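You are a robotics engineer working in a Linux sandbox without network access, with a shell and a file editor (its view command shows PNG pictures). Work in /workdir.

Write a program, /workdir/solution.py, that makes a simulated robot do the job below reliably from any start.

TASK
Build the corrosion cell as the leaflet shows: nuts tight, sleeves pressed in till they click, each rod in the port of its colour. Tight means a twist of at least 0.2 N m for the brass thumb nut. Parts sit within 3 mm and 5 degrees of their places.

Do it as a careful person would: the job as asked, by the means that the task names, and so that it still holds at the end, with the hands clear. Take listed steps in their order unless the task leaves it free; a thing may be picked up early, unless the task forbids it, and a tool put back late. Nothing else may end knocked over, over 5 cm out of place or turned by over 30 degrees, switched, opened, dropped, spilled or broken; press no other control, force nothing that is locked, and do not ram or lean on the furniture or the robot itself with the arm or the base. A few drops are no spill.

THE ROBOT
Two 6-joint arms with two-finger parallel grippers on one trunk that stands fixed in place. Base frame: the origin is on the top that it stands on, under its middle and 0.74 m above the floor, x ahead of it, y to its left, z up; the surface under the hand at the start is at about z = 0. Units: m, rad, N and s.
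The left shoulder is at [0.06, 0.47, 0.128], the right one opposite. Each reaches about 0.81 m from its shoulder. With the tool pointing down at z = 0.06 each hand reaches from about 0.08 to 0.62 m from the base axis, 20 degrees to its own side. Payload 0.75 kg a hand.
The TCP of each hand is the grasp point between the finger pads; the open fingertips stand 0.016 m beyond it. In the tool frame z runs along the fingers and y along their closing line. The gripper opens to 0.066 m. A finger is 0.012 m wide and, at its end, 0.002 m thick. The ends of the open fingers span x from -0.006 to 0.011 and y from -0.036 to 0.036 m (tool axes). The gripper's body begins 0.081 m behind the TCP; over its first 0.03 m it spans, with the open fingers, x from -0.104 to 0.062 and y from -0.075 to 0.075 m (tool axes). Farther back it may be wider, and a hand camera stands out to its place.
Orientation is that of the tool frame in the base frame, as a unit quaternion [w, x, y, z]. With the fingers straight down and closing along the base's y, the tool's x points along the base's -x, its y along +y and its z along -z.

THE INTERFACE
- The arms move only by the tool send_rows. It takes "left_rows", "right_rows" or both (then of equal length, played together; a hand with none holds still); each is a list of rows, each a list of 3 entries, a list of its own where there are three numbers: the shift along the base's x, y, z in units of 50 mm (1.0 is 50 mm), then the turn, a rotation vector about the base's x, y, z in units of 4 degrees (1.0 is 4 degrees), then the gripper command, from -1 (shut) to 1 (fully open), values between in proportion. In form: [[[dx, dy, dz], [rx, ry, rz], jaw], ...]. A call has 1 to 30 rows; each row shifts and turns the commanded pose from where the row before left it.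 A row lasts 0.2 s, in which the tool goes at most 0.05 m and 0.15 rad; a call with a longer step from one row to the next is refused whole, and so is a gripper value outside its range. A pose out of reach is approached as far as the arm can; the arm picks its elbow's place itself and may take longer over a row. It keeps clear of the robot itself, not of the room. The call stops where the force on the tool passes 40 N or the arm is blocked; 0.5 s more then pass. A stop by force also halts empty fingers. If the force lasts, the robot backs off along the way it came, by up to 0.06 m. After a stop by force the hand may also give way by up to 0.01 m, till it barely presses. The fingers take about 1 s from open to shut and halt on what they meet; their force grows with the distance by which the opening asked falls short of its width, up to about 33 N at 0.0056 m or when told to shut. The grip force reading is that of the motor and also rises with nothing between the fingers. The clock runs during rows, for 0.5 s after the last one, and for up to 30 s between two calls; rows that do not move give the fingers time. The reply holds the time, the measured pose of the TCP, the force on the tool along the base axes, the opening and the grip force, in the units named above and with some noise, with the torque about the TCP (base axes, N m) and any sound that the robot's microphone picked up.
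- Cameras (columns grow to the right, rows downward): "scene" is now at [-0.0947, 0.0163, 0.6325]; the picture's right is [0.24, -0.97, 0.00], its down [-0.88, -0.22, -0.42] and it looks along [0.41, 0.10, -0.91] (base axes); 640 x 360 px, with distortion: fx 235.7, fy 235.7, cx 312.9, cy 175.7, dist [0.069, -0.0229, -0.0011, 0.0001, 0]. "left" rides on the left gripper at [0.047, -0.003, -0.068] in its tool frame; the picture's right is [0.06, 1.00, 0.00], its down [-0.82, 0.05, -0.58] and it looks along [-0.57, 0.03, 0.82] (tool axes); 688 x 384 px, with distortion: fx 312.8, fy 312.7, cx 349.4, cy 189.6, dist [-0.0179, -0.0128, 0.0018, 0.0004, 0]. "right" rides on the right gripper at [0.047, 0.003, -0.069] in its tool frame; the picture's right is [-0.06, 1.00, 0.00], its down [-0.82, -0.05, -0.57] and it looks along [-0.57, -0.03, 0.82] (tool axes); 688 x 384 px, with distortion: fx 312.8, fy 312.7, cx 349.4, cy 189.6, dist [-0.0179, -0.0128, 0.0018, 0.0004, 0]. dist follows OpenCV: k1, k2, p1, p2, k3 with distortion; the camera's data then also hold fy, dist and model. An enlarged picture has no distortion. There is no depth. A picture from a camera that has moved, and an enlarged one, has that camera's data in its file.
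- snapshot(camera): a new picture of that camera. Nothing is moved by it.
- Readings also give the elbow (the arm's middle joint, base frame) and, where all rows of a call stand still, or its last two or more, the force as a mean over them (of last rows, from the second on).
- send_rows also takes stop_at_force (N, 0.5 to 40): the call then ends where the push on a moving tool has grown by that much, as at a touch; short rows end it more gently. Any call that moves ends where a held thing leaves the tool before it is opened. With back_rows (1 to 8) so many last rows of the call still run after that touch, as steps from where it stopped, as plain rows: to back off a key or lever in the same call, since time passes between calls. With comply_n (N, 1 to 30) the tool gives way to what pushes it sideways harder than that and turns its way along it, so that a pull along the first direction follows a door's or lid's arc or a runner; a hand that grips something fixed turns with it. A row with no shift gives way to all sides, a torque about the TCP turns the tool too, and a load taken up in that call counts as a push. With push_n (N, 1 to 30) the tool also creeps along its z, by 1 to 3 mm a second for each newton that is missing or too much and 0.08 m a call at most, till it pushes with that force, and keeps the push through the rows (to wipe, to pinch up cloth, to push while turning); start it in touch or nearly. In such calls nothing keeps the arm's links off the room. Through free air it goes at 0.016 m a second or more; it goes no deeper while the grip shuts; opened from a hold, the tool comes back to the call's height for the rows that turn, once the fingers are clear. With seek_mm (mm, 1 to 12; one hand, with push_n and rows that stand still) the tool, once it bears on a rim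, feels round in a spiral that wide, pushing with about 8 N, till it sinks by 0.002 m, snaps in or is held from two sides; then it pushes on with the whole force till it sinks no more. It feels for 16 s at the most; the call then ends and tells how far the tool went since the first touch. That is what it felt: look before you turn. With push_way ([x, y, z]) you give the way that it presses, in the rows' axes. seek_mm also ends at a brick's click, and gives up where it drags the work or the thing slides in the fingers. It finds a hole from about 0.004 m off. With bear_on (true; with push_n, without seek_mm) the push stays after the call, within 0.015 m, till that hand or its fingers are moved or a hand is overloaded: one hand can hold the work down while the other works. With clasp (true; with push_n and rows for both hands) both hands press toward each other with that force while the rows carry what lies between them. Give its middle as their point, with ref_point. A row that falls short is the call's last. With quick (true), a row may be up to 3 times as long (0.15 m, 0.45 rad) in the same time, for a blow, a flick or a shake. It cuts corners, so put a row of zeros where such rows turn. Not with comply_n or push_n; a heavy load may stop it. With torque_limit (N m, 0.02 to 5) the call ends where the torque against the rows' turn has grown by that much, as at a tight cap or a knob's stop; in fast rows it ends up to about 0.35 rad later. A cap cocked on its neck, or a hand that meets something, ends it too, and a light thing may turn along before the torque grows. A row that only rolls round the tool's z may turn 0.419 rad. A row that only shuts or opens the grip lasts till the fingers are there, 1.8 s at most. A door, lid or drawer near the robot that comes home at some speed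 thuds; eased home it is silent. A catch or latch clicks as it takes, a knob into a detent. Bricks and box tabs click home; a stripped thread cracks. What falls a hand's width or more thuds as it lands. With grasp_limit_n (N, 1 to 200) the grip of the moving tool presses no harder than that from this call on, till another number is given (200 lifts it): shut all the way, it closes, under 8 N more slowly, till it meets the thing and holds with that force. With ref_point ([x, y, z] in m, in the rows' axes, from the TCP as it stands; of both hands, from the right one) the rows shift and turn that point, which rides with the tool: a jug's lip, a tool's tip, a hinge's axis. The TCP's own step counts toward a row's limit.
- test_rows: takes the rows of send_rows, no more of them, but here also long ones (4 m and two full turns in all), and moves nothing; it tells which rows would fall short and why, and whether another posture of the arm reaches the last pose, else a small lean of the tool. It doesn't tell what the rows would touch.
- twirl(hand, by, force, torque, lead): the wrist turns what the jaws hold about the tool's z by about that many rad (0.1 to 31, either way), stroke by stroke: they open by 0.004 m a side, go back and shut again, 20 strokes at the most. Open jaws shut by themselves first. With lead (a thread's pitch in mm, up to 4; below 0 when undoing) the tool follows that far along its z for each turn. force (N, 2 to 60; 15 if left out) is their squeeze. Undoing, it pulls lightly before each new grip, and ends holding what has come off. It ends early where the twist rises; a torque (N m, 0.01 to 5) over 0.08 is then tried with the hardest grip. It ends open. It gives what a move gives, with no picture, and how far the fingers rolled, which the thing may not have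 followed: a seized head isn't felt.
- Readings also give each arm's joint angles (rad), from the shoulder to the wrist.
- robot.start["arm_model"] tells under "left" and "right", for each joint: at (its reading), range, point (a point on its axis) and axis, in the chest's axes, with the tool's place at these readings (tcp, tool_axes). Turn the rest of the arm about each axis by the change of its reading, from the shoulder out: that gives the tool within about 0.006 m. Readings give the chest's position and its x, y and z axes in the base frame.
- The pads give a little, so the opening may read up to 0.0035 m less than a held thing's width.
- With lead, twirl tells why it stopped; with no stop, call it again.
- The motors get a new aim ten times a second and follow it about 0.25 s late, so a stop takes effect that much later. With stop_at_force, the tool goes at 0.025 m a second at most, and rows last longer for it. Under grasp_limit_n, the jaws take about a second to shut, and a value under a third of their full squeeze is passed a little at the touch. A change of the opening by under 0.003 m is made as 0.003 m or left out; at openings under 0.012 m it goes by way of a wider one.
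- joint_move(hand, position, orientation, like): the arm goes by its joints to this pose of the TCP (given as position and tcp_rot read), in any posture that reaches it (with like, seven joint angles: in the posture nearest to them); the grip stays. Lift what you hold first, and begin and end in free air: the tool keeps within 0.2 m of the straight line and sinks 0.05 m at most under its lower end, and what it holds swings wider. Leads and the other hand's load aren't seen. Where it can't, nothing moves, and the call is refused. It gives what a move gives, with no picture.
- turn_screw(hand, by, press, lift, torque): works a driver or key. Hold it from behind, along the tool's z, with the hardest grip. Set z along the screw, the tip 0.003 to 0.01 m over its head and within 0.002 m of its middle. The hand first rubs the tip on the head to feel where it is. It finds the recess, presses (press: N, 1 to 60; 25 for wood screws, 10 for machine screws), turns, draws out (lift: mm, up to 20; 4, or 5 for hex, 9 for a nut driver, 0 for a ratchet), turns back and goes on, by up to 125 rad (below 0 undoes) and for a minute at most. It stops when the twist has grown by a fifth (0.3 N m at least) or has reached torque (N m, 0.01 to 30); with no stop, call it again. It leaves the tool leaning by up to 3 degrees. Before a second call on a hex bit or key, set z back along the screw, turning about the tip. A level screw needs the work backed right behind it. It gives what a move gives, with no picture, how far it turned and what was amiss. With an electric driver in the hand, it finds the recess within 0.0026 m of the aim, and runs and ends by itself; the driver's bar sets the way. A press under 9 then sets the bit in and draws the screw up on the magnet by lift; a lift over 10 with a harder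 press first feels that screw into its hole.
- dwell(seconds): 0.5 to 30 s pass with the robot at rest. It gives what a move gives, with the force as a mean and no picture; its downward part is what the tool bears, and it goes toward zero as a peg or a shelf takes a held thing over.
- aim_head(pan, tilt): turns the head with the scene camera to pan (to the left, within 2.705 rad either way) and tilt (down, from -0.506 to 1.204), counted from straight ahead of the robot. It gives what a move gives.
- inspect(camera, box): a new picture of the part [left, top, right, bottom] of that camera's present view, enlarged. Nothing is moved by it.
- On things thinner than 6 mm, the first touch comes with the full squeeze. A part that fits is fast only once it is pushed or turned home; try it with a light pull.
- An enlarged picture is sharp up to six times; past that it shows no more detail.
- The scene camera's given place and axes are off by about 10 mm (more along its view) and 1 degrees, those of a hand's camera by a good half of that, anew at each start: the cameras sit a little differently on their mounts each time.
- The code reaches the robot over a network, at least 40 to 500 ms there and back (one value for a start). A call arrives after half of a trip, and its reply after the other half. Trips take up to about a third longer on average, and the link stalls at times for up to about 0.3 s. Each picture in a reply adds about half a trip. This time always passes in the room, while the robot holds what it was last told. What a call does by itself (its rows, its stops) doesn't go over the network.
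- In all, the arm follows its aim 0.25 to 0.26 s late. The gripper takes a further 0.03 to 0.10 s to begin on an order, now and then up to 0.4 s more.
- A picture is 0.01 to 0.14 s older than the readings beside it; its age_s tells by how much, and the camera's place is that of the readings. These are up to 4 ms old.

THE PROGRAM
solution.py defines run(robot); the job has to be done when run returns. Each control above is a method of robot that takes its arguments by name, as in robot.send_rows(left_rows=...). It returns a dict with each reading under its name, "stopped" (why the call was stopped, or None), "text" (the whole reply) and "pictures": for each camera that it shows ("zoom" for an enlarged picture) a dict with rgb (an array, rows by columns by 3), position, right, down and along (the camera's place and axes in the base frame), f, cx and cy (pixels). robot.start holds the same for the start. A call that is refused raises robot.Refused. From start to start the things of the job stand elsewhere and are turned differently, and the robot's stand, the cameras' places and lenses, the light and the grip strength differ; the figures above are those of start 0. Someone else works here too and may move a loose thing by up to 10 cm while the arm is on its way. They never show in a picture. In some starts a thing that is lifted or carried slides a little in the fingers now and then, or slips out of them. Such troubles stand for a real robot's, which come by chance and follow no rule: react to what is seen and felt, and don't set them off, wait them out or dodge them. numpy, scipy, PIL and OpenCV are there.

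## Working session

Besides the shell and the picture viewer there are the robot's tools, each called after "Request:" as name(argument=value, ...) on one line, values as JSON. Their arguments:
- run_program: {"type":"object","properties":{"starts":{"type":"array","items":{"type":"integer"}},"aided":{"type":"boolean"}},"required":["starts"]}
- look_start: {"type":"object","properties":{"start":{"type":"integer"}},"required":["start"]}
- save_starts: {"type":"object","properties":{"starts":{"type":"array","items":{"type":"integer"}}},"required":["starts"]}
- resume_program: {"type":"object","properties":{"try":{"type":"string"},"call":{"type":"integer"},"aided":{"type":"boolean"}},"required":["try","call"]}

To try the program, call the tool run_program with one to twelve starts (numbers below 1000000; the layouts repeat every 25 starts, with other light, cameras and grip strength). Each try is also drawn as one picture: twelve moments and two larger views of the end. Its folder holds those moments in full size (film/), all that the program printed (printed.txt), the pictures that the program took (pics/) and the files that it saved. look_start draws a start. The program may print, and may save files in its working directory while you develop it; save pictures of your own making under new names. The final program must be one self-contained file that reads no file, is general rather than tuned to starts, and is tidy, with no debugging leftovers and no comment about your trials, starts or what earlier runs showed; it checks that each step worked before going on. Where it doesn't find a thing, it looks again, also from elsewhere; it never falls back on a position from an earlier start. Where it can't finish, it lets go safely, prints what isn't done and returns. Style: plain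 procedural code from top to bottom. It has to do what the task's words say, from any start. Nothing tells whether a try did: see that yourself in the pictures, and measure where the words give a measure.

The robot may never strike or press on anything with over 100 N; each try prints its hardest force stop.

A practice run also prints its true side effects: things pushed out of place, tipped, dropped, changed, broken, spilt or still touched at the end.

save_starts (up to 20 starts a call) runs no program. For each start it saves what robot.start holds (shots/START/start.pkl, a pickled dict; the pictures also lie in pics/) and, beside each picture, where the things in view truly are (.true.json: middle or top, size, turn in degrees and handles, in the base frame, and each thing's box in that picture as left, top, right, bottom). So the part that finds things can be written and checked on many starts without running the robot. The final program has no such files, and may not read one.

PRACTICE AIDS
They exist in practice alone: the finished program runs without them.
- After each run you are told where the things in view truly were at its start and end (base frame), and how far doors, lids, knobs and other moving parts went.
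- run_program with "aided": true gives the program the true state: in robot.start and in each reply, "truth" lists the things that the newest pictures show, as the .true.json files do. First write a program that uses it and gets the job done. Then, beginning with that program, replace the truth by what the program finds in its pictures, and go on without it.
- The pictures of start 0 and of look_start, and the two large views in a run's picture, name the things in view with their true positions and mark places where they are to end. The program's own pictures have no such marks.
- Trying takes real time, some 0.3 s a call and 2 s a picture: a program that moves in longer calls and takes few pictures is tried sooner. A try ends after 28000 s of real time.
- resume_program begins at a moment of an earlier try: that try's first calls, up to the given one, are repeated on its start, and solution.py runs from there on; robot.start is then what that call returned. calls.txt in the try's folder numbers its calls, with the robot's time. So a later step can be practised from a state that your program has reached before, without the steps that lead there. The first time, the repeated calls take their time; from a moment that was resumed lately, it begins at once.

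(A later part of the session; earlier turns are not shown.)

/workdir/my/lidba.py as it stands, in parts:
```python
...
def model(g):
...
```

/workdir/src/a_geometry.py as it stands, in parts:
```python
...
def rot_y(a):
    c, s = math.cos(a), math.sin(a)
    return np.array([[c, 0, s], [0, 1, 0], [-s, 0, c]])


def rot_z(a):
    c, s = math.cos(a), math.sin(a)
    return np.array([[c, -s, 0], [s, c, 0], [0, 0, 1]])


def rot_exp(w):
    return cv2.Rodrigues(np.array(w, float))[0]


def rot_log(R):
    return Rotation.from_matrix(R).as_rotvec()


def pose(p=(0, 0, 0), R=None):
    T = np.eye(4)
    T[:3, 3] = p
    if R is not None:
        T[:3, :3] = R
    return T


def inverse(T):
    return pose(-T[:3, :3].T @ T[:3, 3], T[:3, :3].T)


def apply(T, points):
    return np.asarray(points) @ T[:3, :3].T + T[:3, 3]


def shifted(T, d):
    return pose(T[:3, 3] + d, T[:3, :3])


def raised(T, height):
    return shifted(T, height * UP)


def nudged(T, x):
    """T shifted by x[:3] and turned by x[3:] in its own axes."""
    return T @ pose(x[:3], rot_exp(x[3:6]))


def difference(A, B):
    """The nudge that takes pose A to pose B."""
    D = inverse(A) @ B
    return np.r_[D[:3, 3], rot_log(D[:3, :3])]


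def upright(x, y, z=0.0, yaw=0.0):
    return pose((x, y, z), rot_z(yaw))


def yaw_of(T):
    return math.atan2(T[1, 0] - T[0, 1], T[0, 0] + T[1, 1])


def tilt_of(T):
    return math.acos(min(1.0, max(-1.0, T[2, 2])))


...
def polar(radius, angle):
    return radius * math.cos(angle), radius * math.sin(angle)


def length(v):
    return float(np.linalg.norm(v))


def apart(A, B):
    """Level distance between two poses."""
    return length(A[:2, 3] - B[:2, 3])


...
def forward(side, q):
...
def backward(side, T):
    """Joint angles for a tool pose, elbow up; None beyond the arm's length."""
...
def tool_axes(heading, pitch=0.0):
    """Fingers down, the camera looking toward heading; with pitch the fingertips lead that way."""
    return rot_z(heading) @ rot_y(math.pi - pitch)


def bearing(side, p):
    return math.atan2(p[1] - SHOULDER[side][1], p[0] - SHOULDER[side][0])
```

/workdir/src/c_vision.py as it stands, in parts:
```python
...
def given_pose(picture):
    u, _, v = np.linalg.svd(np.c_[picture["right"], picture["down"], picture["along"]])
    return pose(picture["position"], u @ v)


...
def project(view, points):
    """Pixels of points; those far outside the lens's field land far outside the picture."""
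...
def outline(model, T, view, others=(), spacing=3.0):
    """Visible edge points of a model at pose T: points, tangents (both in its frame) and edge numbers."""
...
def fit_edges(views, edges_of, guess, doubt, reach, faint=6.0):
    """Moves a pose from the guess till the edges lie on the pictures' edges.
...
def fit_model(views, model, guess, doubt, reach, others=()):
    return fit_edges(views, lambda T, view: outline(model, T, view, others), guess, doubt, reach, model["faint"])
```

View /workdir/my/a.png

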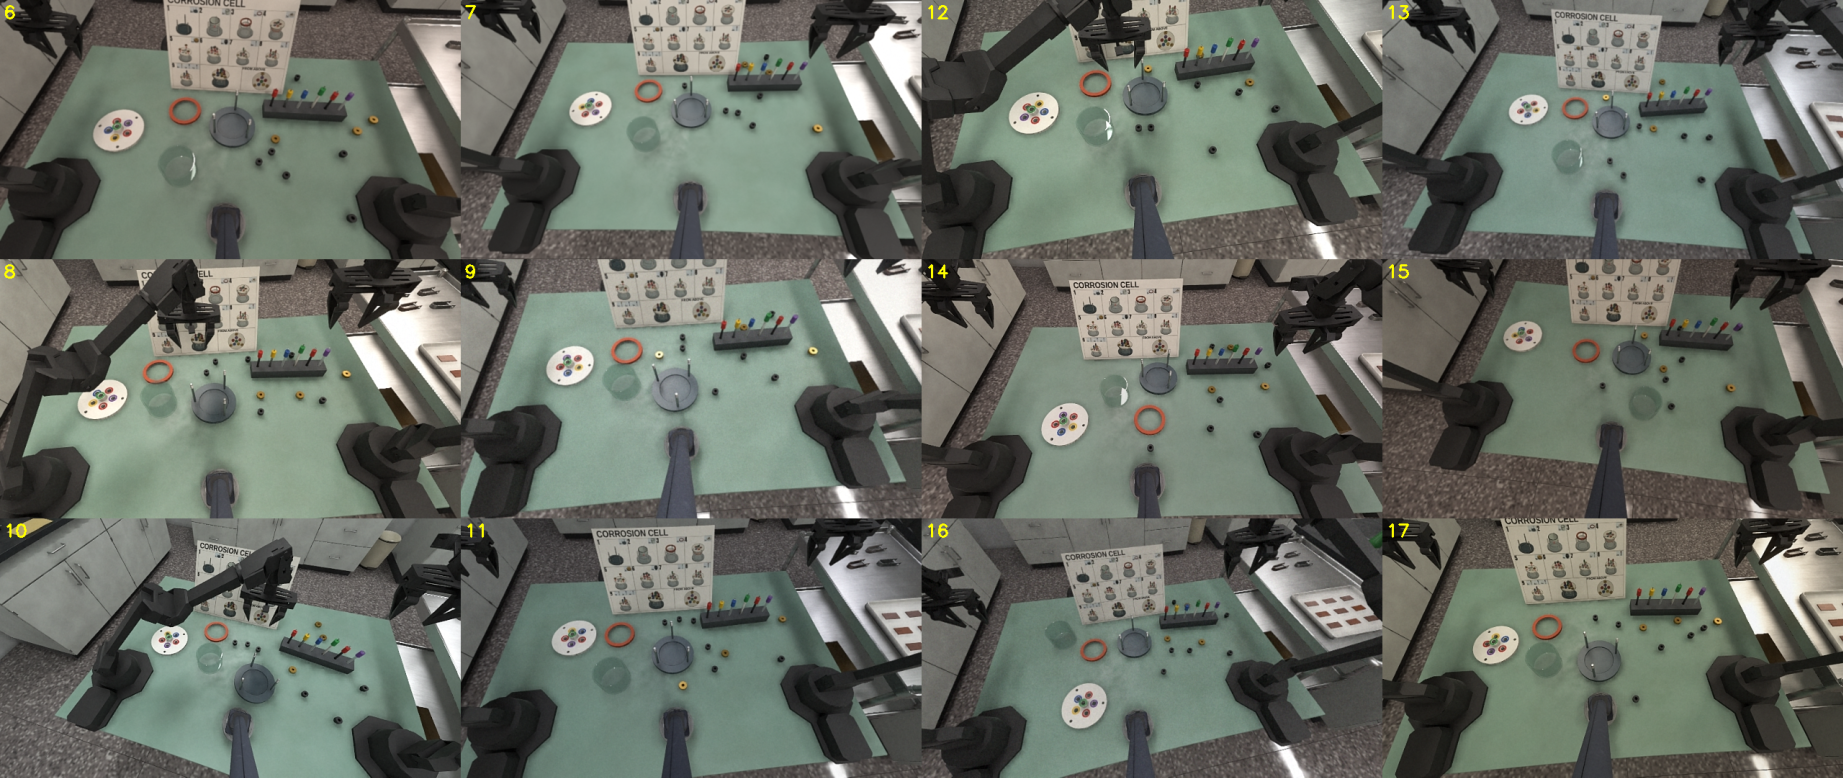

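```bash
cd /workdir
cat > src/b_parts.py <<'E'
# ---------------------------------------------------------------- the parts
# Sizes in mm, from the middle of each part's foot.

STUDS = [polar(65, a * DEG) for a in (0, 125, -125)]
PORTS = [("green", (0, 0, 28.2))] + [
    (colour, polar(33, a * DEG) + (10.0,))
    for colour, a in (("red", 72), ("red", 288), ("yellow", 216), ("blue", 144), ("purple", 0))]
SPIGOT = 10 * MM
CAP = 24 * MM


def part_model(rims, flanks, solids, tubes=None, faint=6.0):
    """Edges to be seen, and tubes (x, y, z0, z1, outer radius, inner radius) to keep clear of."""
    tubes = [s + (-99,) for s in solids] if tubes is None else tubes
    rims, flanks, solids, tubes = ([tuple(v * MM for v in e) for e in es] for es in (rims, flanks, solids, tubes))
    return {"rims": rims, "flanks": flanks, "solids": solids, "tubes": np.array(tubes), "faint": faint,
            "middle": float(np.mean([r[2] for r in rims])), "top": max(t[3] for t in tubes),
            "radius": max(math.hypot(t[0], t[1]) + t[4] for t in tubes)}


def rod_model(shaft):
    return part_model([(0, 0, shaft + 24, 7.7), (0, 0, shaft + 0.3, 8), (0, 0, 0.3, 3.8)],
                      [(0, 0, shaft + 1, shaft + 23, 8), (0, 0, 2, shaft - 2, 3.9)],
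                      [(0, 0, 0, shaft, 3.9), (0, 0, shaft, shaft + 24, 8), (0, 0, shaft + 24, shaft + 32, 2)])


MODELS = {
    "stand": part_model([(0, 0, 15.4, 77.4), (0, 0, 15.4, 52)] + [(x, y, 120, 3) for x, y in STUDS],
                        [(x, y, 22, 116, 3.95) for x, y in STUDS],
                        [(0, 0, 0, 15.4, 77.4)] + [(x, y, 0, 119, 3.95) for x, y in STUDS], faint=5.0),
    "jar": part_model([(0, 0, 81.5, 50), (0, 0, 81.5, 47.1), (0, 0, 0.3, 50), (0, 0, 3, 47.1)],
                      [(0, 0, 5, 78, 50)], [], [(0, 0, 0, 82, 50, 47), (0, 0, 0, 3, 50, -99)], faint=2.5),
    "gasket": part_model([(0, 0, 10.9, 55.8), (0, 0, 10.9, 43.8)], [], [], [(0, 0, 0, 11, 56, 44)]),
    "lid": part_model([(0, 0, 10, 78.1), (0, 0, 28.2, 13.7)] + [(x, y, 10, 13.83) for _, (x, y, _) in PORTS[1:]]
                      + [(x, y, 9.5, 4.5) for x, y in STUDS], [],
                      [(0, 0, 0, 9.5, 78), (0, 0, 0, 28.2, 13.9)]),
    "nut": part_model([(0, 0, 15, 12.9), (0, 0, 15, 5), (0, 0, 4, 13.2)], [(0, 0, 5, 14, 13.4)],
                      [(0, 0, 4, 15, 13.2), (0, 0, 0, 4, 9)]),
    "sleeve": part_model([(0, 0, 22.7, 10.3), (0, 0, 22.5, 4.6), (0, 0, 10.3, 10.4), (0, 0, 0.5, 6.8)],
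                         [(0, 0, 11, 22, 10.5)], [(0, 0, 10, 22.7, 10.4), (0, 0, 0, 10, 6.9)]),
    "rod": rod_model(91),
    "long rod": rod_model(109),
}

# How each part is gripped: the height of the pinch on the part, how far the fingertips
# reach past it, its distance from the part's axis, the width there, and the opening before.
GRIPS = {kind: dict(zip(("height", "depth", "aside", "width", "opening"), np.array(values) * MM)) for kind, values in {
    "jar": (66, 10, 48.5, 3, 24), "gasket": (6.5, 4, 50, 12, 26), "lid": (20.5, 6, 0, 28, 44),
    "nut": (10, 6, 0, 27, 42), "sleeve": (17.5, 4.5, 0, 21, 35), "rod": (105, 7, 0, 16, 28),
    "long rod": (123, 7, 0, 16, 28)}.items()}


# ---------------------------------------------------------------- keeping clear

FULL_OPENING = 66 * MM
TIP = np.array([2.5, 0.0, 16.0]) * MM
FINGER_EDGES = np.array([[(7.5, 1.73, 16), (14.91, 17.79, -20)], [(7.5, -0.08, 16), (-2.5, -0.08, 16)],
                         [(-2.5, -0.08, 16), (-18.71, 4.6, -30)]]) * MM


def finger_section(h):
    """Least and most x and y of a shut finger, h mm behind its tip."""
    return -2.5 - 0.352 * h, 7.5 + 0.21 * h + 0.4 * max(0, h - 48), 0.1 * h, min(1.7 + 0.446 * h, 14 + 0.13 * h)


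def lattice(x0, x1, y0, y1, z0, z1, step):
    axes = [np.linspace(a, b, int(math.ceil((b - a) / step)) + 1) for a, b in ((x0, x1), (y0, y1), (z0, z1))]
    return np.stack(np.meshgrid(*axes), -1).reshape(-1, 3)


def padded(points, margin):
    return np.c_[points, np.full(len(points), margin)] * MM


FINGER_POINTS = np.vstack([padded(lattice(*finger_section(h), 16 - h, 16 - h, 5 + 0.1 * h), 0.06 * h)
                           for h in (0, 5, 11, 18, 26, 35, 45, 55, 66, 78)])
BODY_POINTS = np.vstack([
    padded(lattice(-18, 18, -68, 68, -84, -71, 13), 11), padded(lattice(-20, 10, -12, 12, -190, -100, 30), 24),
    padded(lattice(34, 54, 0, 0, -79, -79, 10), 18), padded(lattice(-92, -48, -12, 12, -122, -106, 24), 21)])


def hand_points(opening):
    """Balls (x, y, z, radius) that cover the gripper, in the tool's frame."""
    finger = FINGER_POINTS + (0, opening / 2, 0, 0)
    return np.vstack([finger, finger * (1, -1, 1, 1), BODY_POINTS])


def load_points(kind, grip):
    """Balls that cover a part held at this pose in the tool's frame."""
    points = []
    for x, y, z0, z1, radius, _ in MODELS[kind]["tubes"]:
        a = np.linspace(0, 2 * math.pi, 24 if radius > 0.02 else 6, endpoint=False)
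        for z in np.linspace(z0, z1, 2 + int((z1 - z0) / 0.015)):
            points.append(np.c_[x + radius * np.cos(a), y + radius * np.sin(a), np.full(len(a), z)])
    points = apply(grip, np.vstack(points))
    return np.c_[points, np.full(len(points), 0.005)]


def obstacles(things, without=()):
    """Upright tubes and boxes (pose, half sizes) for the robot's own stand and the things on the bench."""
    tubes = [(0, 0, 0, 0.03, 0.055, -1), (0, 0, 0, 0.13, 0.045, -1)]
    for x, y, _ in SHOULDER.values():
        tubes += [(x, y, 0, 0.02, 0.112, -1), (x, y, 0, 0.16, 0.062, -1)]
    boxes = [(pose((-0.08, 0, 0.36), rot_y(-0.31)), (0.035, 0.035, 0.3))]
    for thing in things:
        T = thing["pose"]
        if any(thing is other for other in without) or T is None:
            continue
        if thing["kind"] == "leaflet":
            boxes.append((T @ pose((0.088, 0, 0.125), rot_y(0.548)), (0.012, 0.22, 0.158)))
            boxes.append((T @ pose((0.14, 0, 0.04)), (0.08, 0.21, 0.05)))
        elif thing["kind"] == "rack":
            boxes.append((T @ pose((0, 0, 0.02)), (0.021, 0.139, 0.023)))
        else:
            for x, y, z0, z1, outer, inner in MODELS[thing["kind"]]["tubes"]:
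                low, high = apply(T, [(x, y, z0), (x, y, z1)])
                if tilt_of(T) < 0.3:
                    tubes.append((*(low[:2] + high[:2]) / 2, low[2], high[2], outer, inner))
                else:
                    boxes.append((pose((low + high) / 2, T[:3, :3]), (outer, outer, (z1 - z0) / 2)))
    return np.array(tubes), boxes


def distances(points, around):
    """Distance from each point to the nearest obstacle, the bench's top included."""
    tubes, boxes = around
    r = np.hypot(points[:, :1] - tubes[:, 0], points[:, 1:2] - tubes[:, 1])
    a = np.maximum(r - tubes[:, 4], tubes[:, 5] - r)
    b = np.maximum(points[:, 2:3] - tubes[:, 3], tubes[:, 2] - points[:, 2:3])
    nearest = np.where((a > 0) & (b > 0), np.hypot(a, b), np.maximum(a, b)).min(1)
    for T, half in boxes:
        e = abs((points - T[:3, 3]) @ T[:3, :3]) - half
        nearest = np.minimum(nearest, np.linalg.norm(np.maximum(e, 0), axis=1) + np.minimum(e.max(1), 0))
    return nearest


def clearance(side, q, T, balls, around):
    """The least gap between the obstacles and the forearm at q or the balls of the hand at T."""
    R = rot_z(q[0]) @ rot_y(q[1])
    elbow = SHOULDER[side] + R @ UPPER_ARM
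    forearm = elbow + np.outer((0, 0.1, 0.15, 0.2, 0.25, 0.3), (R @ rot_y(q[2]))[:, 2])
    points = np.vstack([apply(T, balls[:, :3]), forearm])
    radii = np.r_[balls[:, 3], np.full(len(forearm), 0.042)]
    over_bench = (points[:, 2] - radii + np.where(radii < 0.003, 0.006, 0)).min()
    return min(over_bench, (distances(points, around) - radii).min())


E
cat > src/d_motion.py <<'E'
# ---------------------------------------------------------------- moving

FRICTION = np.array([2.5, 10, 9, 3, 3, 2]) * 0.001      # how far each joint trails its command, rad
ENCODER_STEP = 2 * math.pi / 4096
DITHER = (1.6, -1.4, 1.2, -1.0, 0.8, -0.5, 0.0)


class Trouble(Exception):
    """A step did not work out as planned."""


def new_arm(robot, side, things):
    arm = {"robot": robot, "side": side, "things": things, "opening": FULL_OPENING, "load": None, "grip": None,
           "offsets": np.zeros(6), "mount": CAMERA_MOUNT[side], "hand": inverse(CAMERA_MOUNT[side]),
           "sightings": [], "calibrated": False}
    take_reply(arm, robot.start)
    arm["aim"] = arm["q"].copy()
    return arm


def take_reply(arm, reply):
    side = arm["side"]
    q = np.array(reply[side + "_joint angles"])[[0, 1, 3, 4, 5, 6]]
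    arm["q"] = np.round(q / ENCODER_STEP) * ENCODER_STEP * ((-1, 1, 1, -1, 1, -1) if side == "left" else 1)
    arm["width"] = reply[side + "_gripper_width"]
    arm["force"] = np.array(reply.get(side + "_mean force", reply[side + "_ft_force"]))
    arm["reply"] = reply
    return reply


def camera_at(arm, q):
    return forward(arm["side"], q + arm["offsets"]) @ arm["mount"]


def hand_at(arm, q=None):
    """Where the hand truly is at these joint readings (the latest, if none are given)."""
    return camera_at(arm, arm["q"] if q is None else q) @ arm["hand"]


def joints_for(arm, T):
    """The joint readings that put the hand at T; None if the arm cannot take them."""
    q = backward(arm["side"], T @ inverse(arm["mount"] @ arm["hand"]))
    if q is None or (q < JOINT_LOW + 0.03).any() or (q > JOINT_HIGH - 0.03).any() or q[4] < 0.25 or abs(q[3]) > 2:
        return None
    return q - arm["offsets"]


def need_joints(arm, T):
    q = joints_for(arm, T)
    if q is None:
        raise Trouble("a pose is out of the %s arm's reach" % arm["side"])
    return q


def strain(q):
    """How awkward a posture is: nearly stretched, twisted or close to a joint's end."""
    return (6 * max(0, 0.8 - q[2]) ** 2 + 25 * max(0, 0.56 - q[2]) + 0.3 * q[3] ** 2 + 0.02 * q[5] ** 2
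            + 8 * max(0, abs(q[5]) - 2.8) + 8 * max(0, q[4] - 2.05) + 3 * max(0, 0.6 - q[4])
            + 4 * max(0, q[2] - 2.75) + 4 * max(0, -1.3 - q[1]))


def rows_between(poses, opening):
    """Rows that lead through these poses."""
    rows, jaw = [], float(np.clip(2 * opening / FULL_OPENING - 1, -1, 1))
    for A, B in zip(poses, poses[1:]):
        shift, turn = B[:3, 3] - A[:3, 3], rot_log(B[:3, :3] @ A[:3, :3].T)
        n = max(1, math.ceil(max(length(shift) / 0.048, length(turn) / 0.145)))
        rows += [[(shift / n / 0.05).tolist(), (turn / n / (4 * DEG)).tolist(), jaw]] * n
    return rows


def play(arm, path, **options):
    """Runs the joints through a path, a row for each step. Returns why it stopped, or None."""
    side = arm["side"]
    rows = rows_between([forward(side, q) for q in [arm["aim"]] + list(path)], arm["opening"])
    for i in range(0, len(rows), 30):
        reply = take_reply(arm, arm["robot"].send_rows(**{side + "_rows": rows[i:i + 30]}, **options))
        if reply["stopped"]:
            arm["aim"] = arm["q"].copy()
            return reply["stopped"]
    arm["aim"] = arm["q"].copy() if "push_n" in options else np.array(path[-1])
    return None


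def play_freely(arm, path):
    stopped = play(arm, path)
    if stopped:
        raise Trouble("the %s arm was stopped on its way: %s" % (arm["side"], stopped))


def set_opening(arm, opening, **options):
    arm["opening"] = opening
    return play(arm, [arm["aim"]], **options)


def learn_sag(arm, gain):
    """Takes over a share of the gap between the joints' readings and what the command should give."""
    arm["aim"] = arm["aim"] + gain * (arm["q"] - arm["aim"])


def against_friction(start, path):
    """The path with each joint led by its friction while it moves, and centred again at the end."""
    steps = np.diff(np.vstack([start] + list(path)), axis=0)
    lead = FRICTION * np.tanh(steps * len(path) / 0.002)
    return list(np.array(path) + lead) + [path[-1] + lead[-1], path[-1]]


def straight_path(arm, A, B, step):
    shift, turn = B[:3, 3] - A[:3, 3], rot_log(B[:3, :3] @ A[:3, :3].T)
    n = max(1, math.ceil(max(length(shift) / step, length(turn) / (step * 5))))
    return [need_joints(arm, pose(A[:3, 3] + shift * t, rot_exp(turn * t) @ A[:3, :3]))
            for t in np.arange(1, n + 1) / n]


def glide(arm, T, step=0.012):
    """Moves the hand straight to T."""
    play_freely(arm, against_friction(arm["aim"], straight_path(arm, hand_at(arm, arm["aim"]), T, step)))


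def dither_to(arm, T):
    """Moves the hand to T close by, shaking the joints to the middle of their friction."""
    path = straight_path(arm, hand_at(arm, arm["aim"]), T, 0.012)
    play_freely(arm, path[:-1] + [path[-1] + (FRICTION + 0.0015) * a for a in DITHER])


def settle(arm, T, level=1.0 * MM, height=1.5 * MM, tries=4):
    """Corrects the hand till it reads as being at T."""
    for attempt in range(tries):
        error = hand_at(arm)[:3, 3] - T[:3, 3]
        if length(error[:2]) < level and abs(error[2]) < height:
            return
        learn_sag(arm, 0.9 if attempt == 0 else 0.6)
        glide(arm, T)


def balls_of(arm):
    balls = hand_points(max(arm["opening"], arm["width"]))
    return balls if arm["load"] is None else np.vstack([balls, load_points(arm["load"]["kind"], arm["grip"])])


def route(arm, goal):
    """Joint waypoints to the goal that keep clear of everything, by way of raised poses where needed."""
    side, start, balls = arm["side"], arm["aim"], balls_of(arm)
    around = obstacles(arm["things"], [arm["load"]])
    gap = lambda q: clearance(side, q, hand_at(arm, q), balls, around)
    ends = [(hand_at(arm, q)[:3, 3], min(gap(q), 0.015) - 0.002) for q in (start, goal)]

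    def is_clear(a, b):
        n = 2 + int(length((b - a) * (0.6, 0.6, 0.45, 0.2, 0.22, 0.11)) / 0.012)
        for t in sorted(np.arange(1, n + 1) / n, key=lambda t: (t * 7.3) % 1):
            q = a + (b - a) * t
            p = hand_at(arm, q)[:3, 3]
            if gap(q) < min([0.022] + [g + 0.15 * max(0, length(p - e) - 0.02) for e, g in ends]):
                return False
        return True

    def lifts(q):
        """Postures above q: straight up while the arm reaches, then drawn back at the shoulder."""
        chains, T = [[q]], hand_at(arm, q)
        for height in (0.04, 0.08, 0.13, 0.19, 0.26):
            up = joints_for(arm, raised(T, height))
            last = chains[-1][-1]
            if up is None or up[2] < 0.45 or abs(up - last).max() > 0.8:
                up = last + (0, -0.12, 0, 0, min(0.1, max(0, 2.12 - last[4])), 0)
            chains.append(chains[-1] + [up])
        return chains

    ups, downs, known = lifts(start), lifts(goal), {}
    for i, j in sorted(np.ndindex(6, 6), key=lambda ij: (sum(ij), abs(ij[0] - ij[1]))):
        way = ups[i] + downs[j][::-1]
        legs = [("across", i, j)] + [("up", k) for k in range(i)] + [("down", k) for k in range(j)]
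        pairs = [(ups[i][-1], downs[j][-1])] + list(zip(ups[i], ups[i][1:])) + list(zip(downs[j], downs[j][1:]))
        if all(known[leg] if leg in known else known.setdefault(leg, is_clear(*pair)) for leg, pair in zip(legs, pairs)):
            return way
    raise Trouble("the %s arm finds no clear way" % side)


def travel_joints(arm, goal):
    """Goes to a posture by a clear route, easing in and out."""
    way = np.array(route(arm, goal))
    marks = [0.0]
    for a, b in zip(way, way[1:]):
        A, B = forward(arm["side"], a), forward(arm["side"], b)
        marks.append(marks[-1] + max(1e-6, length(B[:3, 3] - A[:3, 3]) / 0.04, abs(b - a).max() / 0.14))
    n = math.ceil(marks[-1] * (1.0 if arm["load"] is None else 1.3)) + 3
    pace = np.minimum(1.0, np.minimum(np.arange(1, n + 1), np.arange(n, 0, -1)) / 3)
    at = np.cumsum(pace) / pace.sum() * marks[-1]
    path = np.stack([np.interp(at, marks, way[:, j]) for j in range(6)], 1)
    play_freely(arm, list(path[:-1]) + [goal + (FRICTION + 0.0015) * a for a in DITHER[2:]])
    learn_sag(arm, 1.0)


def travel(arm, T):
    travel_joints(arm, need_joints(arm, T))


def park(arm):
    """Lifts the arm out of the other's way and of the scene camera's view."""
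    travel_joints(arm, np.array([0.55 if arm["side"] == "left" else -0.55, -0.35, 1.5, 0.0, 1.75, 0.0]))


E
cat > src/e_look.py <<'E'
# ---------------------------------------------------------------- the hand cameras

UPRIGHT = 0.004                 # how far, in rad, a standing part may seem to lean to a calibrated camera
LOOK = np.array([-0.31, 0.0, 0.951])    # the line of sight, in the tool's axes, that stays clear of the fingers


def finger_mask(view, hand, opening):
    mask = np.zeros(view["size"][::-1], np.uint8)
    for s in (1, -1):
        corners = [(x * MM, s * (y * MM + opening / 2), (16 - h) * MM) for h in (0, 20, 40, 58)
                   for x in finger_section(h)[:2] for y in finger_section(h)[2:]]
        pixels = np.clip(project(view, apply(hand, corners)), -4000, 4000)
        cv2.fillConvexPoly(mask, cv2.convexHull(pixels.astype(np.int32)), 1)
    return cv2.dilate(mask, np.ones((3, 3), np.uint8), iterations=2 + int(view["f"][0] / 300))


def zoom_box(view, points, least):
    """The box of a camera's whole picture that holds these points, at least `least` pixels wide."""
    pixels = np.clip(project(view, points), 0, view["size"])
    shape = view["size"] / view["size"][0]
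    span = min(view["size"][0], max(least, *((np.ptp(pixels, axis=0) + 16) / shape))) * shape
    corner = np.clip((pixels.min(0) + pixels.max(0) - span) / 2, 0, view["size"] - span)
    return [int(v) for v in (*corner, *(corner + span))]


def look(arm, points=None):
    """A calibrated view from the hand's camera, enlarged on these points if some are given."""
    side, robot = arm["side"], arm["robot"]
    box = None
    if points is not None:
        box = zoom_box(make_view(robot.start["pictures"][side], camera_at(arm, arm["q"])), points, 120)
    if box is None or box[2] - box[0] > 600:
        picture = robot.snapshot(camera=side)["pictures"][side]
    else:
        picture = robot.inspect(camera=side, box=box)["pictures"]["zoom"]
    q = backward(side, given_pose(picture) @ inverse(CAMERA_MOUNT[side]))
    if q is not None and abs(q - arm["q"]).max() < 0.03:
        arm["q"] = q
    view = make_view(picture, camera_at(arm, arm["q"]))
    view["q"] = arm["q"]
    view["hidden"] = finger_mask(view, hand_at(arm), arm["width"])
    return view


def extent(kind, T, margin=0.0):
    """The corners of a box round a part."""
    r, top = MODELS[kind]["radius"] + margin, MODELS[kind]["top"]
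    return apply(T, [polar(r, a) + (z,) for a in np.arange(8) * math.pi / 4 for z in (0, top)])


def finger_edges(opening):
    t = np.linspace(0.08, 0.95, 16)[:, None]
    lines = [(edge + (0, opening / 2, 0)) * (1, s, 1) for s in (1, -1) for edge in FINGER_EDGES]
    return (np.vstack([a + (b - a) * t for a, b in lines]),
            np.vstack([np.tile((b - a) / length(b - a), (len(t), 1)) for a, b in lines]))


def calibrate_fingers(arm):
    """Finds the fingers in the hand's own camera, which sits differently on its mount each time."""
    side, views = arm["side"], []
    for opening in (0.02, FULL_OPENING):
        set_opening(arm, opening)
        picture = arm["robot"].inspect(camera=side, box=[170, 90, 530, 290])["pictures"]["zoom"]
        views.append(dict(make_view(picture, CAMERA_MOUNT[side]), edges=finger_edges(arm["width"])))
    guesses = [pose(CAMERA_MOUNT[side][:3, :3] @ (u, v, 0)) for u in (0, -0.007, 0.007) for v in (0, -0.007, 0.007)]
    T, share, _ = max((fit_edges(views, lambda T, view: view["edges"], guess, [0.007] * 3 + [0.012] * 3, 0.006, 12)
                       for guess in guesses), key=lambda fit: fit[1])
    if share < 0.6:
        return False
    arm["hand"] = inverse(CAMERA_MOUNT[side]) @ T
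    arm["mount"] = inverse(arm["hand"])
    return True


def calibrate_arm(arm):
    """Fits the joints' offsets and the camera's mount to all sightings of large parts so far."""
    side, sightings = arm["side"], arm["sightings"]
    marks = {s["mark"]: camera_at(arm, s["q"]) @ s["seen"] for s in sightings}
    nominal = inverse(arm["hand"])
    spread = np.array([0.006] * 5 + [0.004] * 3 + [0.04] * 3)

    def unpack(x):
        places = {mark: upright(T[0, 3] + d[0], T[1, 3] + d[1], 0, yaw_of(T) + d[2])
                  for (mark, T), d in zip(marks.items(), x[11:].reshape(-1, 3))}
        return np.r_[x[:5], 0], inverse(nudged(np.eye(4), x[5:11])) @ nominal, places

    def misfit(x):
        offsets, mount, places = unpack(x)
        return np.concatenate([x[:11] / spread] + [
            s["weight"] @ difference(s["seen"], inverse(forward(side, s["q"] + offsets) @ mount)
                                     @ raised(places[s["mark"]], s["z"])) for s in sightings])

    first = np.r_[arm["offsets"][:5], difference(np.eye(4), nominal @ inverse(arm["mount"])), np.zeros(3 * len(marks))]
    fit = least_squares(misfit, first, loss="soft_l1", f_scale=2.0, x_scale=0.001, max_nfev=25)
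    arm["offsets"], arm["mount"], places = unpack(fit.x)
    return places


def add_sighting(arm, view, T, covariance, mark, z=0.0):
    floor = np.diag([0.2 * MM] * 3 + [0.001] * 3) ** 2
    arm["sightings"].append({"q": view["q"], "seen": inverse(view["camera"]) @ T, "mark": mark, "z": z,
                             "weight": np.linalg.inv(np.linalg.cholesky(covariance + floor))})
    return calibrate_arm(arm)[mark]


def viewpoint(arm, target, distance, heading=0.0, pitch=0.0, margin=0.02):
    """A clear pose that has the camera look at a point, with about this heading (from the arm's own) and pitch."""
    side, balls, around = arm["side"], balls_of(arm), obstacles(arm["things"], [arm["load"]])
    wishes = [(abs(turn) + 2.5 * abs(lean) + 12 * far, turn, lean, far)
              for turn in np.arange(-9, 9) * 20 * DEG for lean in np.arange(-3, 5) * 10 * DEG for far in (0, 0.04, 0.09)]
    best = None
    for cost, turn, lean, far in sorted(wishes):
        if best is not None and cost >= best[0]:
            break
        R = tool_axes(bearing(side, target) + heading + turn, pitch + lean)
        T = pose(target - R @ (LOOK * (distance + far) + CAMERA_MOUNT[side][:3, 3]), R)
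        q = joints_for(arm, T)
        if q is not None and (best is None or cost + strain(q) < best[0]):
            if clearance(side, q, T, balls, around) > margin:
                best = (cost + strain(q), T)
    if best is None:
        raise Trouble("the %s arm finds no place to look from" % side)
    return best[1]


def screens(things, part):
    """The things near a part that may hide some of it."""
    return [(MODELS[t["kind"]]["solids"], t["pose"]) for t in things
            if t is not part and t["kind"] in MODELS and t["pose"] is not None and apart(t["pose"], part["pose"]) < 0.2]


E
cat > my/z_hooks.py <<'E'
# ---- development hooks (not part of the final program)
import os as _os, pickle as _pk, time as _time, functools as _ft, traceback as _tb
np.set_printoptions(precision=2,suppress=True,linewidth=200)
_LOG=open('log.txt','w'); _os.makedirs('dbg',exist_ok=True)
_S={'calls':0,'clock':0,'n':0,'t0':_time.time(),'truth':None}
def note(*a): print('[%d|%.0f]'%(_S['calls'],_S['clock']),*a,file=_LOG,flush=True)
def fmt(T): return '(%.1f %.1f %.1f | tilt %.1f %.1f yaw %.1f)'%(*(T[:3,3]*1000),T[0,2]/DEG,T[1,2]/DEG,yaw_of(T)/DEG)
class Wrap:
    def __init__(s,rb): s.rb=rb; s.start=rb.start; s.Refused=rb.Refused
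    def __getattr__(s,name):
        def call(**k):
            r=getattr(s.rb,name)(**k); _S['calls']+=1; _S['clock']=r.get('clock',_S['clock'])
            if r.get('truth'): _S['truth']=r['truth']
            opts={a:b for a,b in k.items() if not a.endswith('_rows')}
            extra=[l for l in r['text'].split('\n') if not l.startswith(('clock','left_','right_','chest','head pan','left joints allow','right joints allow','taken')) and 'times; it has' not in l]
            if name not in('snapshot','inspect') and (opts or r['stopped'] or extra):
                h=k.get('hand') or ('left' if 'left_rows' in k else 'right')
                note('   >',name,opts,'F',r.get(h+'_ft_force'),'w',r.get(h+'_gripper_width'),'|',' / '.join(extra)[:420])
            return r
        return call
def _draw(view,P):
    im=np.ascontiguousarray((255*(np.clip(view['rgb'][:,:,::-1],0,255)/255)**0.8).astype(np.uint8))
    for k,pts in enumerate(P):
        for u in project(view,pts):
            if abs(u).max()<3000: cv2.circle(im,tuple(int(v) for v in u*8),7,[(255,0,255),(0,255,255),(255,255,0)][k%3],-1,cv2.LINE_AA,3)
    return im
def dbg(view,name,*items,others=()):
    _S['n']+=1
    cv2.imwrite('dbg/%03d_%s.jpg'%(_S['n'],name.replace(' ','_')),_draw(view,[apply(T,outline(MODELS[k],T,view,others,7)[0]) for k,T in items]))
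    return _S['n']
_make_view=make_view
def make_view(picture,camera):
    v=_make_view(picture,camera); v['raw']=picture; return v
def keep(view,name,**extra):
    d={k:v for k,v in view.items() if k not in('rgb','raw','hidden')}; d['pic']={k:v for k,v in view['raw'].items() if k!='rgb'}
    d['jpg']=cv2.imencode('.png',view['raw']['rgb'])[1]; d['hidden']=None if view['hidden'] is None else cv2.imencode('.png',view['hidden'])[1]; d.update(extra)
    _pk.dump(d,open('dbg/%03d_%s.pkl'%(_S['n'],name.replace(' ','_')),'wb'))
def save_state(name,arms,**more):
    _pk.dump(dict(arms={s:{k:v for k,v in a.items() if k not in('robot',)} for s,a in arms.items()},calls=_S['calls'],**more),open('state_%s.pkl'%name,'wb')); note('STATE',name,'call',_S['calls'])
def load_state(path,robot):
    d=_pk.load(open(path,'rb')); _S['calls']=d['calls']
    st=_pk.load(open('/workdir/shots/0/start.pkl','rb'))
    robot.start=dict(robot.start,pictures=st['pictures'])
    for a in d['arms'].values(): a['robot']=robot
    return d
E
cat > build.sh <<'E'
#!/bin/bash
# build.sh [dev main file]  -> solution.py
cd /workdir
if [ -n "$1" ]; then cat src/[a-y]_*.py my/z_hooks.py "$@" > solution.py; else cat src/[a-z]_*.py > solution.py; fi
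python3 -m py_compile solution.py && echo built $(wc -l < solution.py)
E
chmod +x build.sh
cat > my/x_common.py <<'E'
KN={'stand':'stand','jar':'jar','gasket':'gasket','lid':'lid','nut':'nut','sleeve':'sleeve'}
def things_from_truth(tr):
    out=[]
    for t in tr:
        w=t['name'].split(); k=KN.get(w[-1]) or ('long rod' if w[0]=='green' else 'rod')
        out.append(dict(kind=k,colour=w[0],pose=upright(*t['centre'][:2],t['foot_top_z'][0],(t['yaw']+90)*DEG)))
    rods=[t['pose'] for t in out if 'rod' in t['kind']]
    out.append(dict(kind='rack',pose=upright(*np.mean([T[:2,3] for T in rods],0),0,yaw_of(rods[0]))))
    return out
def first(things,kind,i=0): return [t for t in things if t['kind']==kind][i]
def calib(arm,part):
    kind=part['kind']; model=MODELS[kind]
    for i,(hd,pitch) in enumerate([(0,0),(1.7,0.1),(0,0.4),(-1.7,-0.15),(-2.6,-0.3)]):
        travel(arm,viewpoint(arm,part['pose'][:3,3]+(0,0,model['middle']*0.6),0.24 if kind=='lid' else 0.29,hd,pitch,0.03))
        if i==0: note('fingers',calibrate_fingers(arm),fmt(CAMERA_MOUNT[arm['side']]@arm['hand']))
        v=look(arm,extent(kind,part['pose'],0.025 if i==0 else 0.01))
        gs=[shifted(part['pose'],(a,b,0)) for a in (-.012,0,.012) for b in (-.012,0,.012)] if i<2 else [part['pose']]
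        T,share,cov=max((fit_model([v],model,g,[.01,.01,.008,.05,.05,.08],0.008) for g in gs),key=lambda f:f[1])
        T,share,cov=fit_model([v],model,T,[.01,.01,.008,.05,.05,.08],0.002)
        n=dbg(v,'cal_'+kind,(kind,T)); keep(v,'cal_'+kind,T=T)
        part['pose']=add_sighting(arm,v,T,cov,kind)
        note('cal',n,fmt(T),'%.2f'%share,'->',fmt(part['pose']),'off',arm['offsets']*1e3,'tool',fmt(arm['mount']@arm['hand']))
E
cat > my/x1.py <<'E'
exec(open('/workdir/my/x_common.py').read())
def run(robot):
    robot=Wrap(robot); things=things_from_truth(robot.start['truth'])
    things.append(dict(kind='leaflet',pose=upright(0.44,0,0)))
    arms={s:new_arm(robot,s,things) for s in SHOULDER}; L,R=arms['left'],arms['right']
    park(L); park(R); robot.aim_head(pan=0,tilt=1.0); robot.snapshot(camera='scene')
    calib(R,first(things,'stand'))
    for kind,i in (('nut',0),('sleeve',0),('long rod',0)):
        part=first(things,kind,i); top=MODELS[kind]['top']
        for hd,pitch,d in ((0,0,0.13),(0.3,0.7,0.13),(1.5,0.4,0.13)):
            try: travel(R,viewpoint(R,part['pose'][:3,3]+(0,0,top*0.7),d+top*0.6,hd,pitch,0.012))
            except Trouble as e: note(e); continue
            v=look(R,extent(kind,part['pose'],0.006)); T,share,cov=fit_model([v],MODELS[kind],part['pose'],[.004,.004,.001,.004,.004,0],0.004)
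            note(kind,dbg(v,kind,(kind,T)),fmt(T),'%.2f'%share,fmt(part['pose'])); keep(v,kind,T=T)
    park(R)
    calib(L,first(things,'lid'))
    save_state('cal',arms)
E
./build.sh my/x1.py
```

```text
built 851
```

Request:
run_program(starts=[4,13], aided=true)

```text
start 4: the program ran to its end; ended at 133 s after 52 calls; force stops 0; side effects: none; picture: runs/009_start4/film.png
truly, at the start (base frame, m): cell stand middle [0.242, -0.028, 0.06], turned -92.0 degrees; glass jar middle [0.167, 0.173, 0.041], turned -104.0 degrees; orange rim gasket middle [0.354, 0.145, 0.006], turned -102.0 degrees; white cell lid middle [0.286, 0.358, 0.014], turned 43.0 degrees; green specimen rod middle [0.388, -0.201, 0.077], turned -89.0 degrees; purple gas tube middle [0.389, -0.293, 0.068], turned -89.0 degrees; red graphite rod middle [0.385, -0.063, 0.068], turned -89.0 degrees; red graphite rod middle [0.388, -0.247, 0.068], turned -89.0 degrees; blue reference electrode middle [0.387, -0.155, 0.068], turned -89.0 degrees; yellow temperature probe middle [0.386, -0.109, 0.068], turned -89.0 degrees; brass thumb nut middle [0.309, -0.187, 0.008], turned -150.0 degrees; brass thumb nut middle [0.378, -0.375, 0.008], turned 164.0 degrees; brass thumb nut middle [0.168, -0.333, 0.008], turned 53.0 degrees; black port sleeve middle [0.126, -0.077, 0.012], turned 99.0 degrees; black port sleeve middle [0.393, -0.506, 0.012], turned -110.0 degrees; black port sleeve middle [0.547, -0.245, 0.012], turned 79.0 degrees
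truly, at the end (base frame, m): cell stand middle [0.242, -0.028, 0.06], turned -92.0 degrees; glass jar middle [0.167, 0.173, 0.041], turned -104.0 degrees; orange rim gasket middle [0.354, 0.145, 0.006], turned -102.0 degrees; white cell lid middle [0.286, 0.358, 0.014], turned 43.0 degrees; green specimen rod middle [0.388, -0.201, 0.077], turned -89.0 degrees; purple gas tube middle [0.389, -0.293, 0.068], turned -89.0 degrees; red graphite rod middle [0.385, -0.063, 0.068], turned -89.0 degrees; red graphite rod middle [0.388, -0.247, 0.068], turned -89.0 degrees; blue reference electrode middle [0.387, -0.155, 0.068], turned -89.0 degrees; yellow temperature probe middle [0.386, -0.109, 0.068], turned -89.0 degrees; brass thumb nut middle [0.309, -0.187, 0.008], turned -150.0 degrees; brass thumb nut middle [0.378, -0.375, 0.008], turned 164.0 degrees; brass thumb nut middle [0.168, -0.333, 0.008], turned 53.0 degrees; black port sleeve middle [0.126, -0.077, 0.012], turned 99.0 degrees; black port sleeve middle [0.393, -0.506, 0.012], turned -110.0 degrees; black port sleeve middle [0.547, -0.245, 0.012], turned 79.0 degrees

start 13: the program ran to its end; ended at 131 s after 52 calls; force stops 0; side effects: none; picture: runs/009_start13/film.png
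truly, at the start (base frame, m): cell stand middle [0.33, 0.0, 0.06], turned -90.0 degrees; glass jar middle [0.15, 0.142, 0.041], turned -61.0 degrees; orange rim gasket middle [0.391, 0.158, 0.006], turned -80.0 degrees; white cell lid middle [0.369, 0.351, 0.014], turned -45.0 degrees; green specimen rod middle [0.413, -0.28, 0.077], turned -82.0 degrees; purple gas tube middle [0.426, -0.371, 0.068], turned -82.0 degrees; red graphite rod middle [0.393, -0.143, 0.068], turned -82.0 degrees; red graphite rod middle [0.419, -0.325, 0.068], turned -82.0 degrees; blue reference electrode middle [0.406, -0.234, 0.068], turned -82.0 degrees; yellow temperature probe middle [0.4, -0.189, 0.068], turned -82.0 degrees; brass thumb nut middle [0.453, 0.028, 0.008], turned -74.0 degrees; brass thumb nut middle [0.568, -0.234, 0.008], turned -37.0 degrees; brass thumb nut middle [0.305, -0.174, 0.008], turned 173.0 degrees; black port sleeve middle [0.155, -0.004, 0.012], turned 126.0 degrees; black port sleeve middle [0.276, -0.385, 0.012], turned 156.0 degrees; black port sleeve middle [0.276, -0.29, 0.012], turned 116.0 degrees
truly, at the end (base frame, m): cell stand middle [0.33, 0.0, 0.06], turned -90.0 degrees; glass jar middle [0.15, 0.142, 0.041], turned -61.0 degrees; orange rim gasket middle [0.391, 0.158, 0.006], turned -80.0 degrees; white cell lid middle [0.369, 0.351, 0.014], turned -45.0 degrees; green specimen rod middle [0.413, -0.28, 0.077], turned -82.0 degrees; purple gas tube middle [0.426, -0.371, 0.068], turned -82.0 degrees; red graphite rod middle [0.393, -0.143, 0.068], turned -82.0 degrees; red graphite rod middle [0.419, -0.325, 0.068], turned -82.0 degrees; blue reference electrode middle [0.406, -0.234, 0.068], turned -82.0 degrees; yellow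 temperature probe middle [0.4, -0.189, 0.068], turned -82.0 degrees; brass thumb nut middle [0.453, 0.028, 0.008], turned -74.0 degrees; brass thumb nut middle [0.568, -0.234, 0.008], turned -37.0 degrees; brass thumb nut middle [0.305, -0.174, 0.008], turned 173.0 degrees; black port sleeve middle [0.155, -0.004, 0.012], turned 126.0 degrees; black port sleeve middle [0.276, -0.385, 0.012], turned 156.0 degrees; black port sleeve middle [0.276, -0.29, 0.012], turned 116.0 degrees
```

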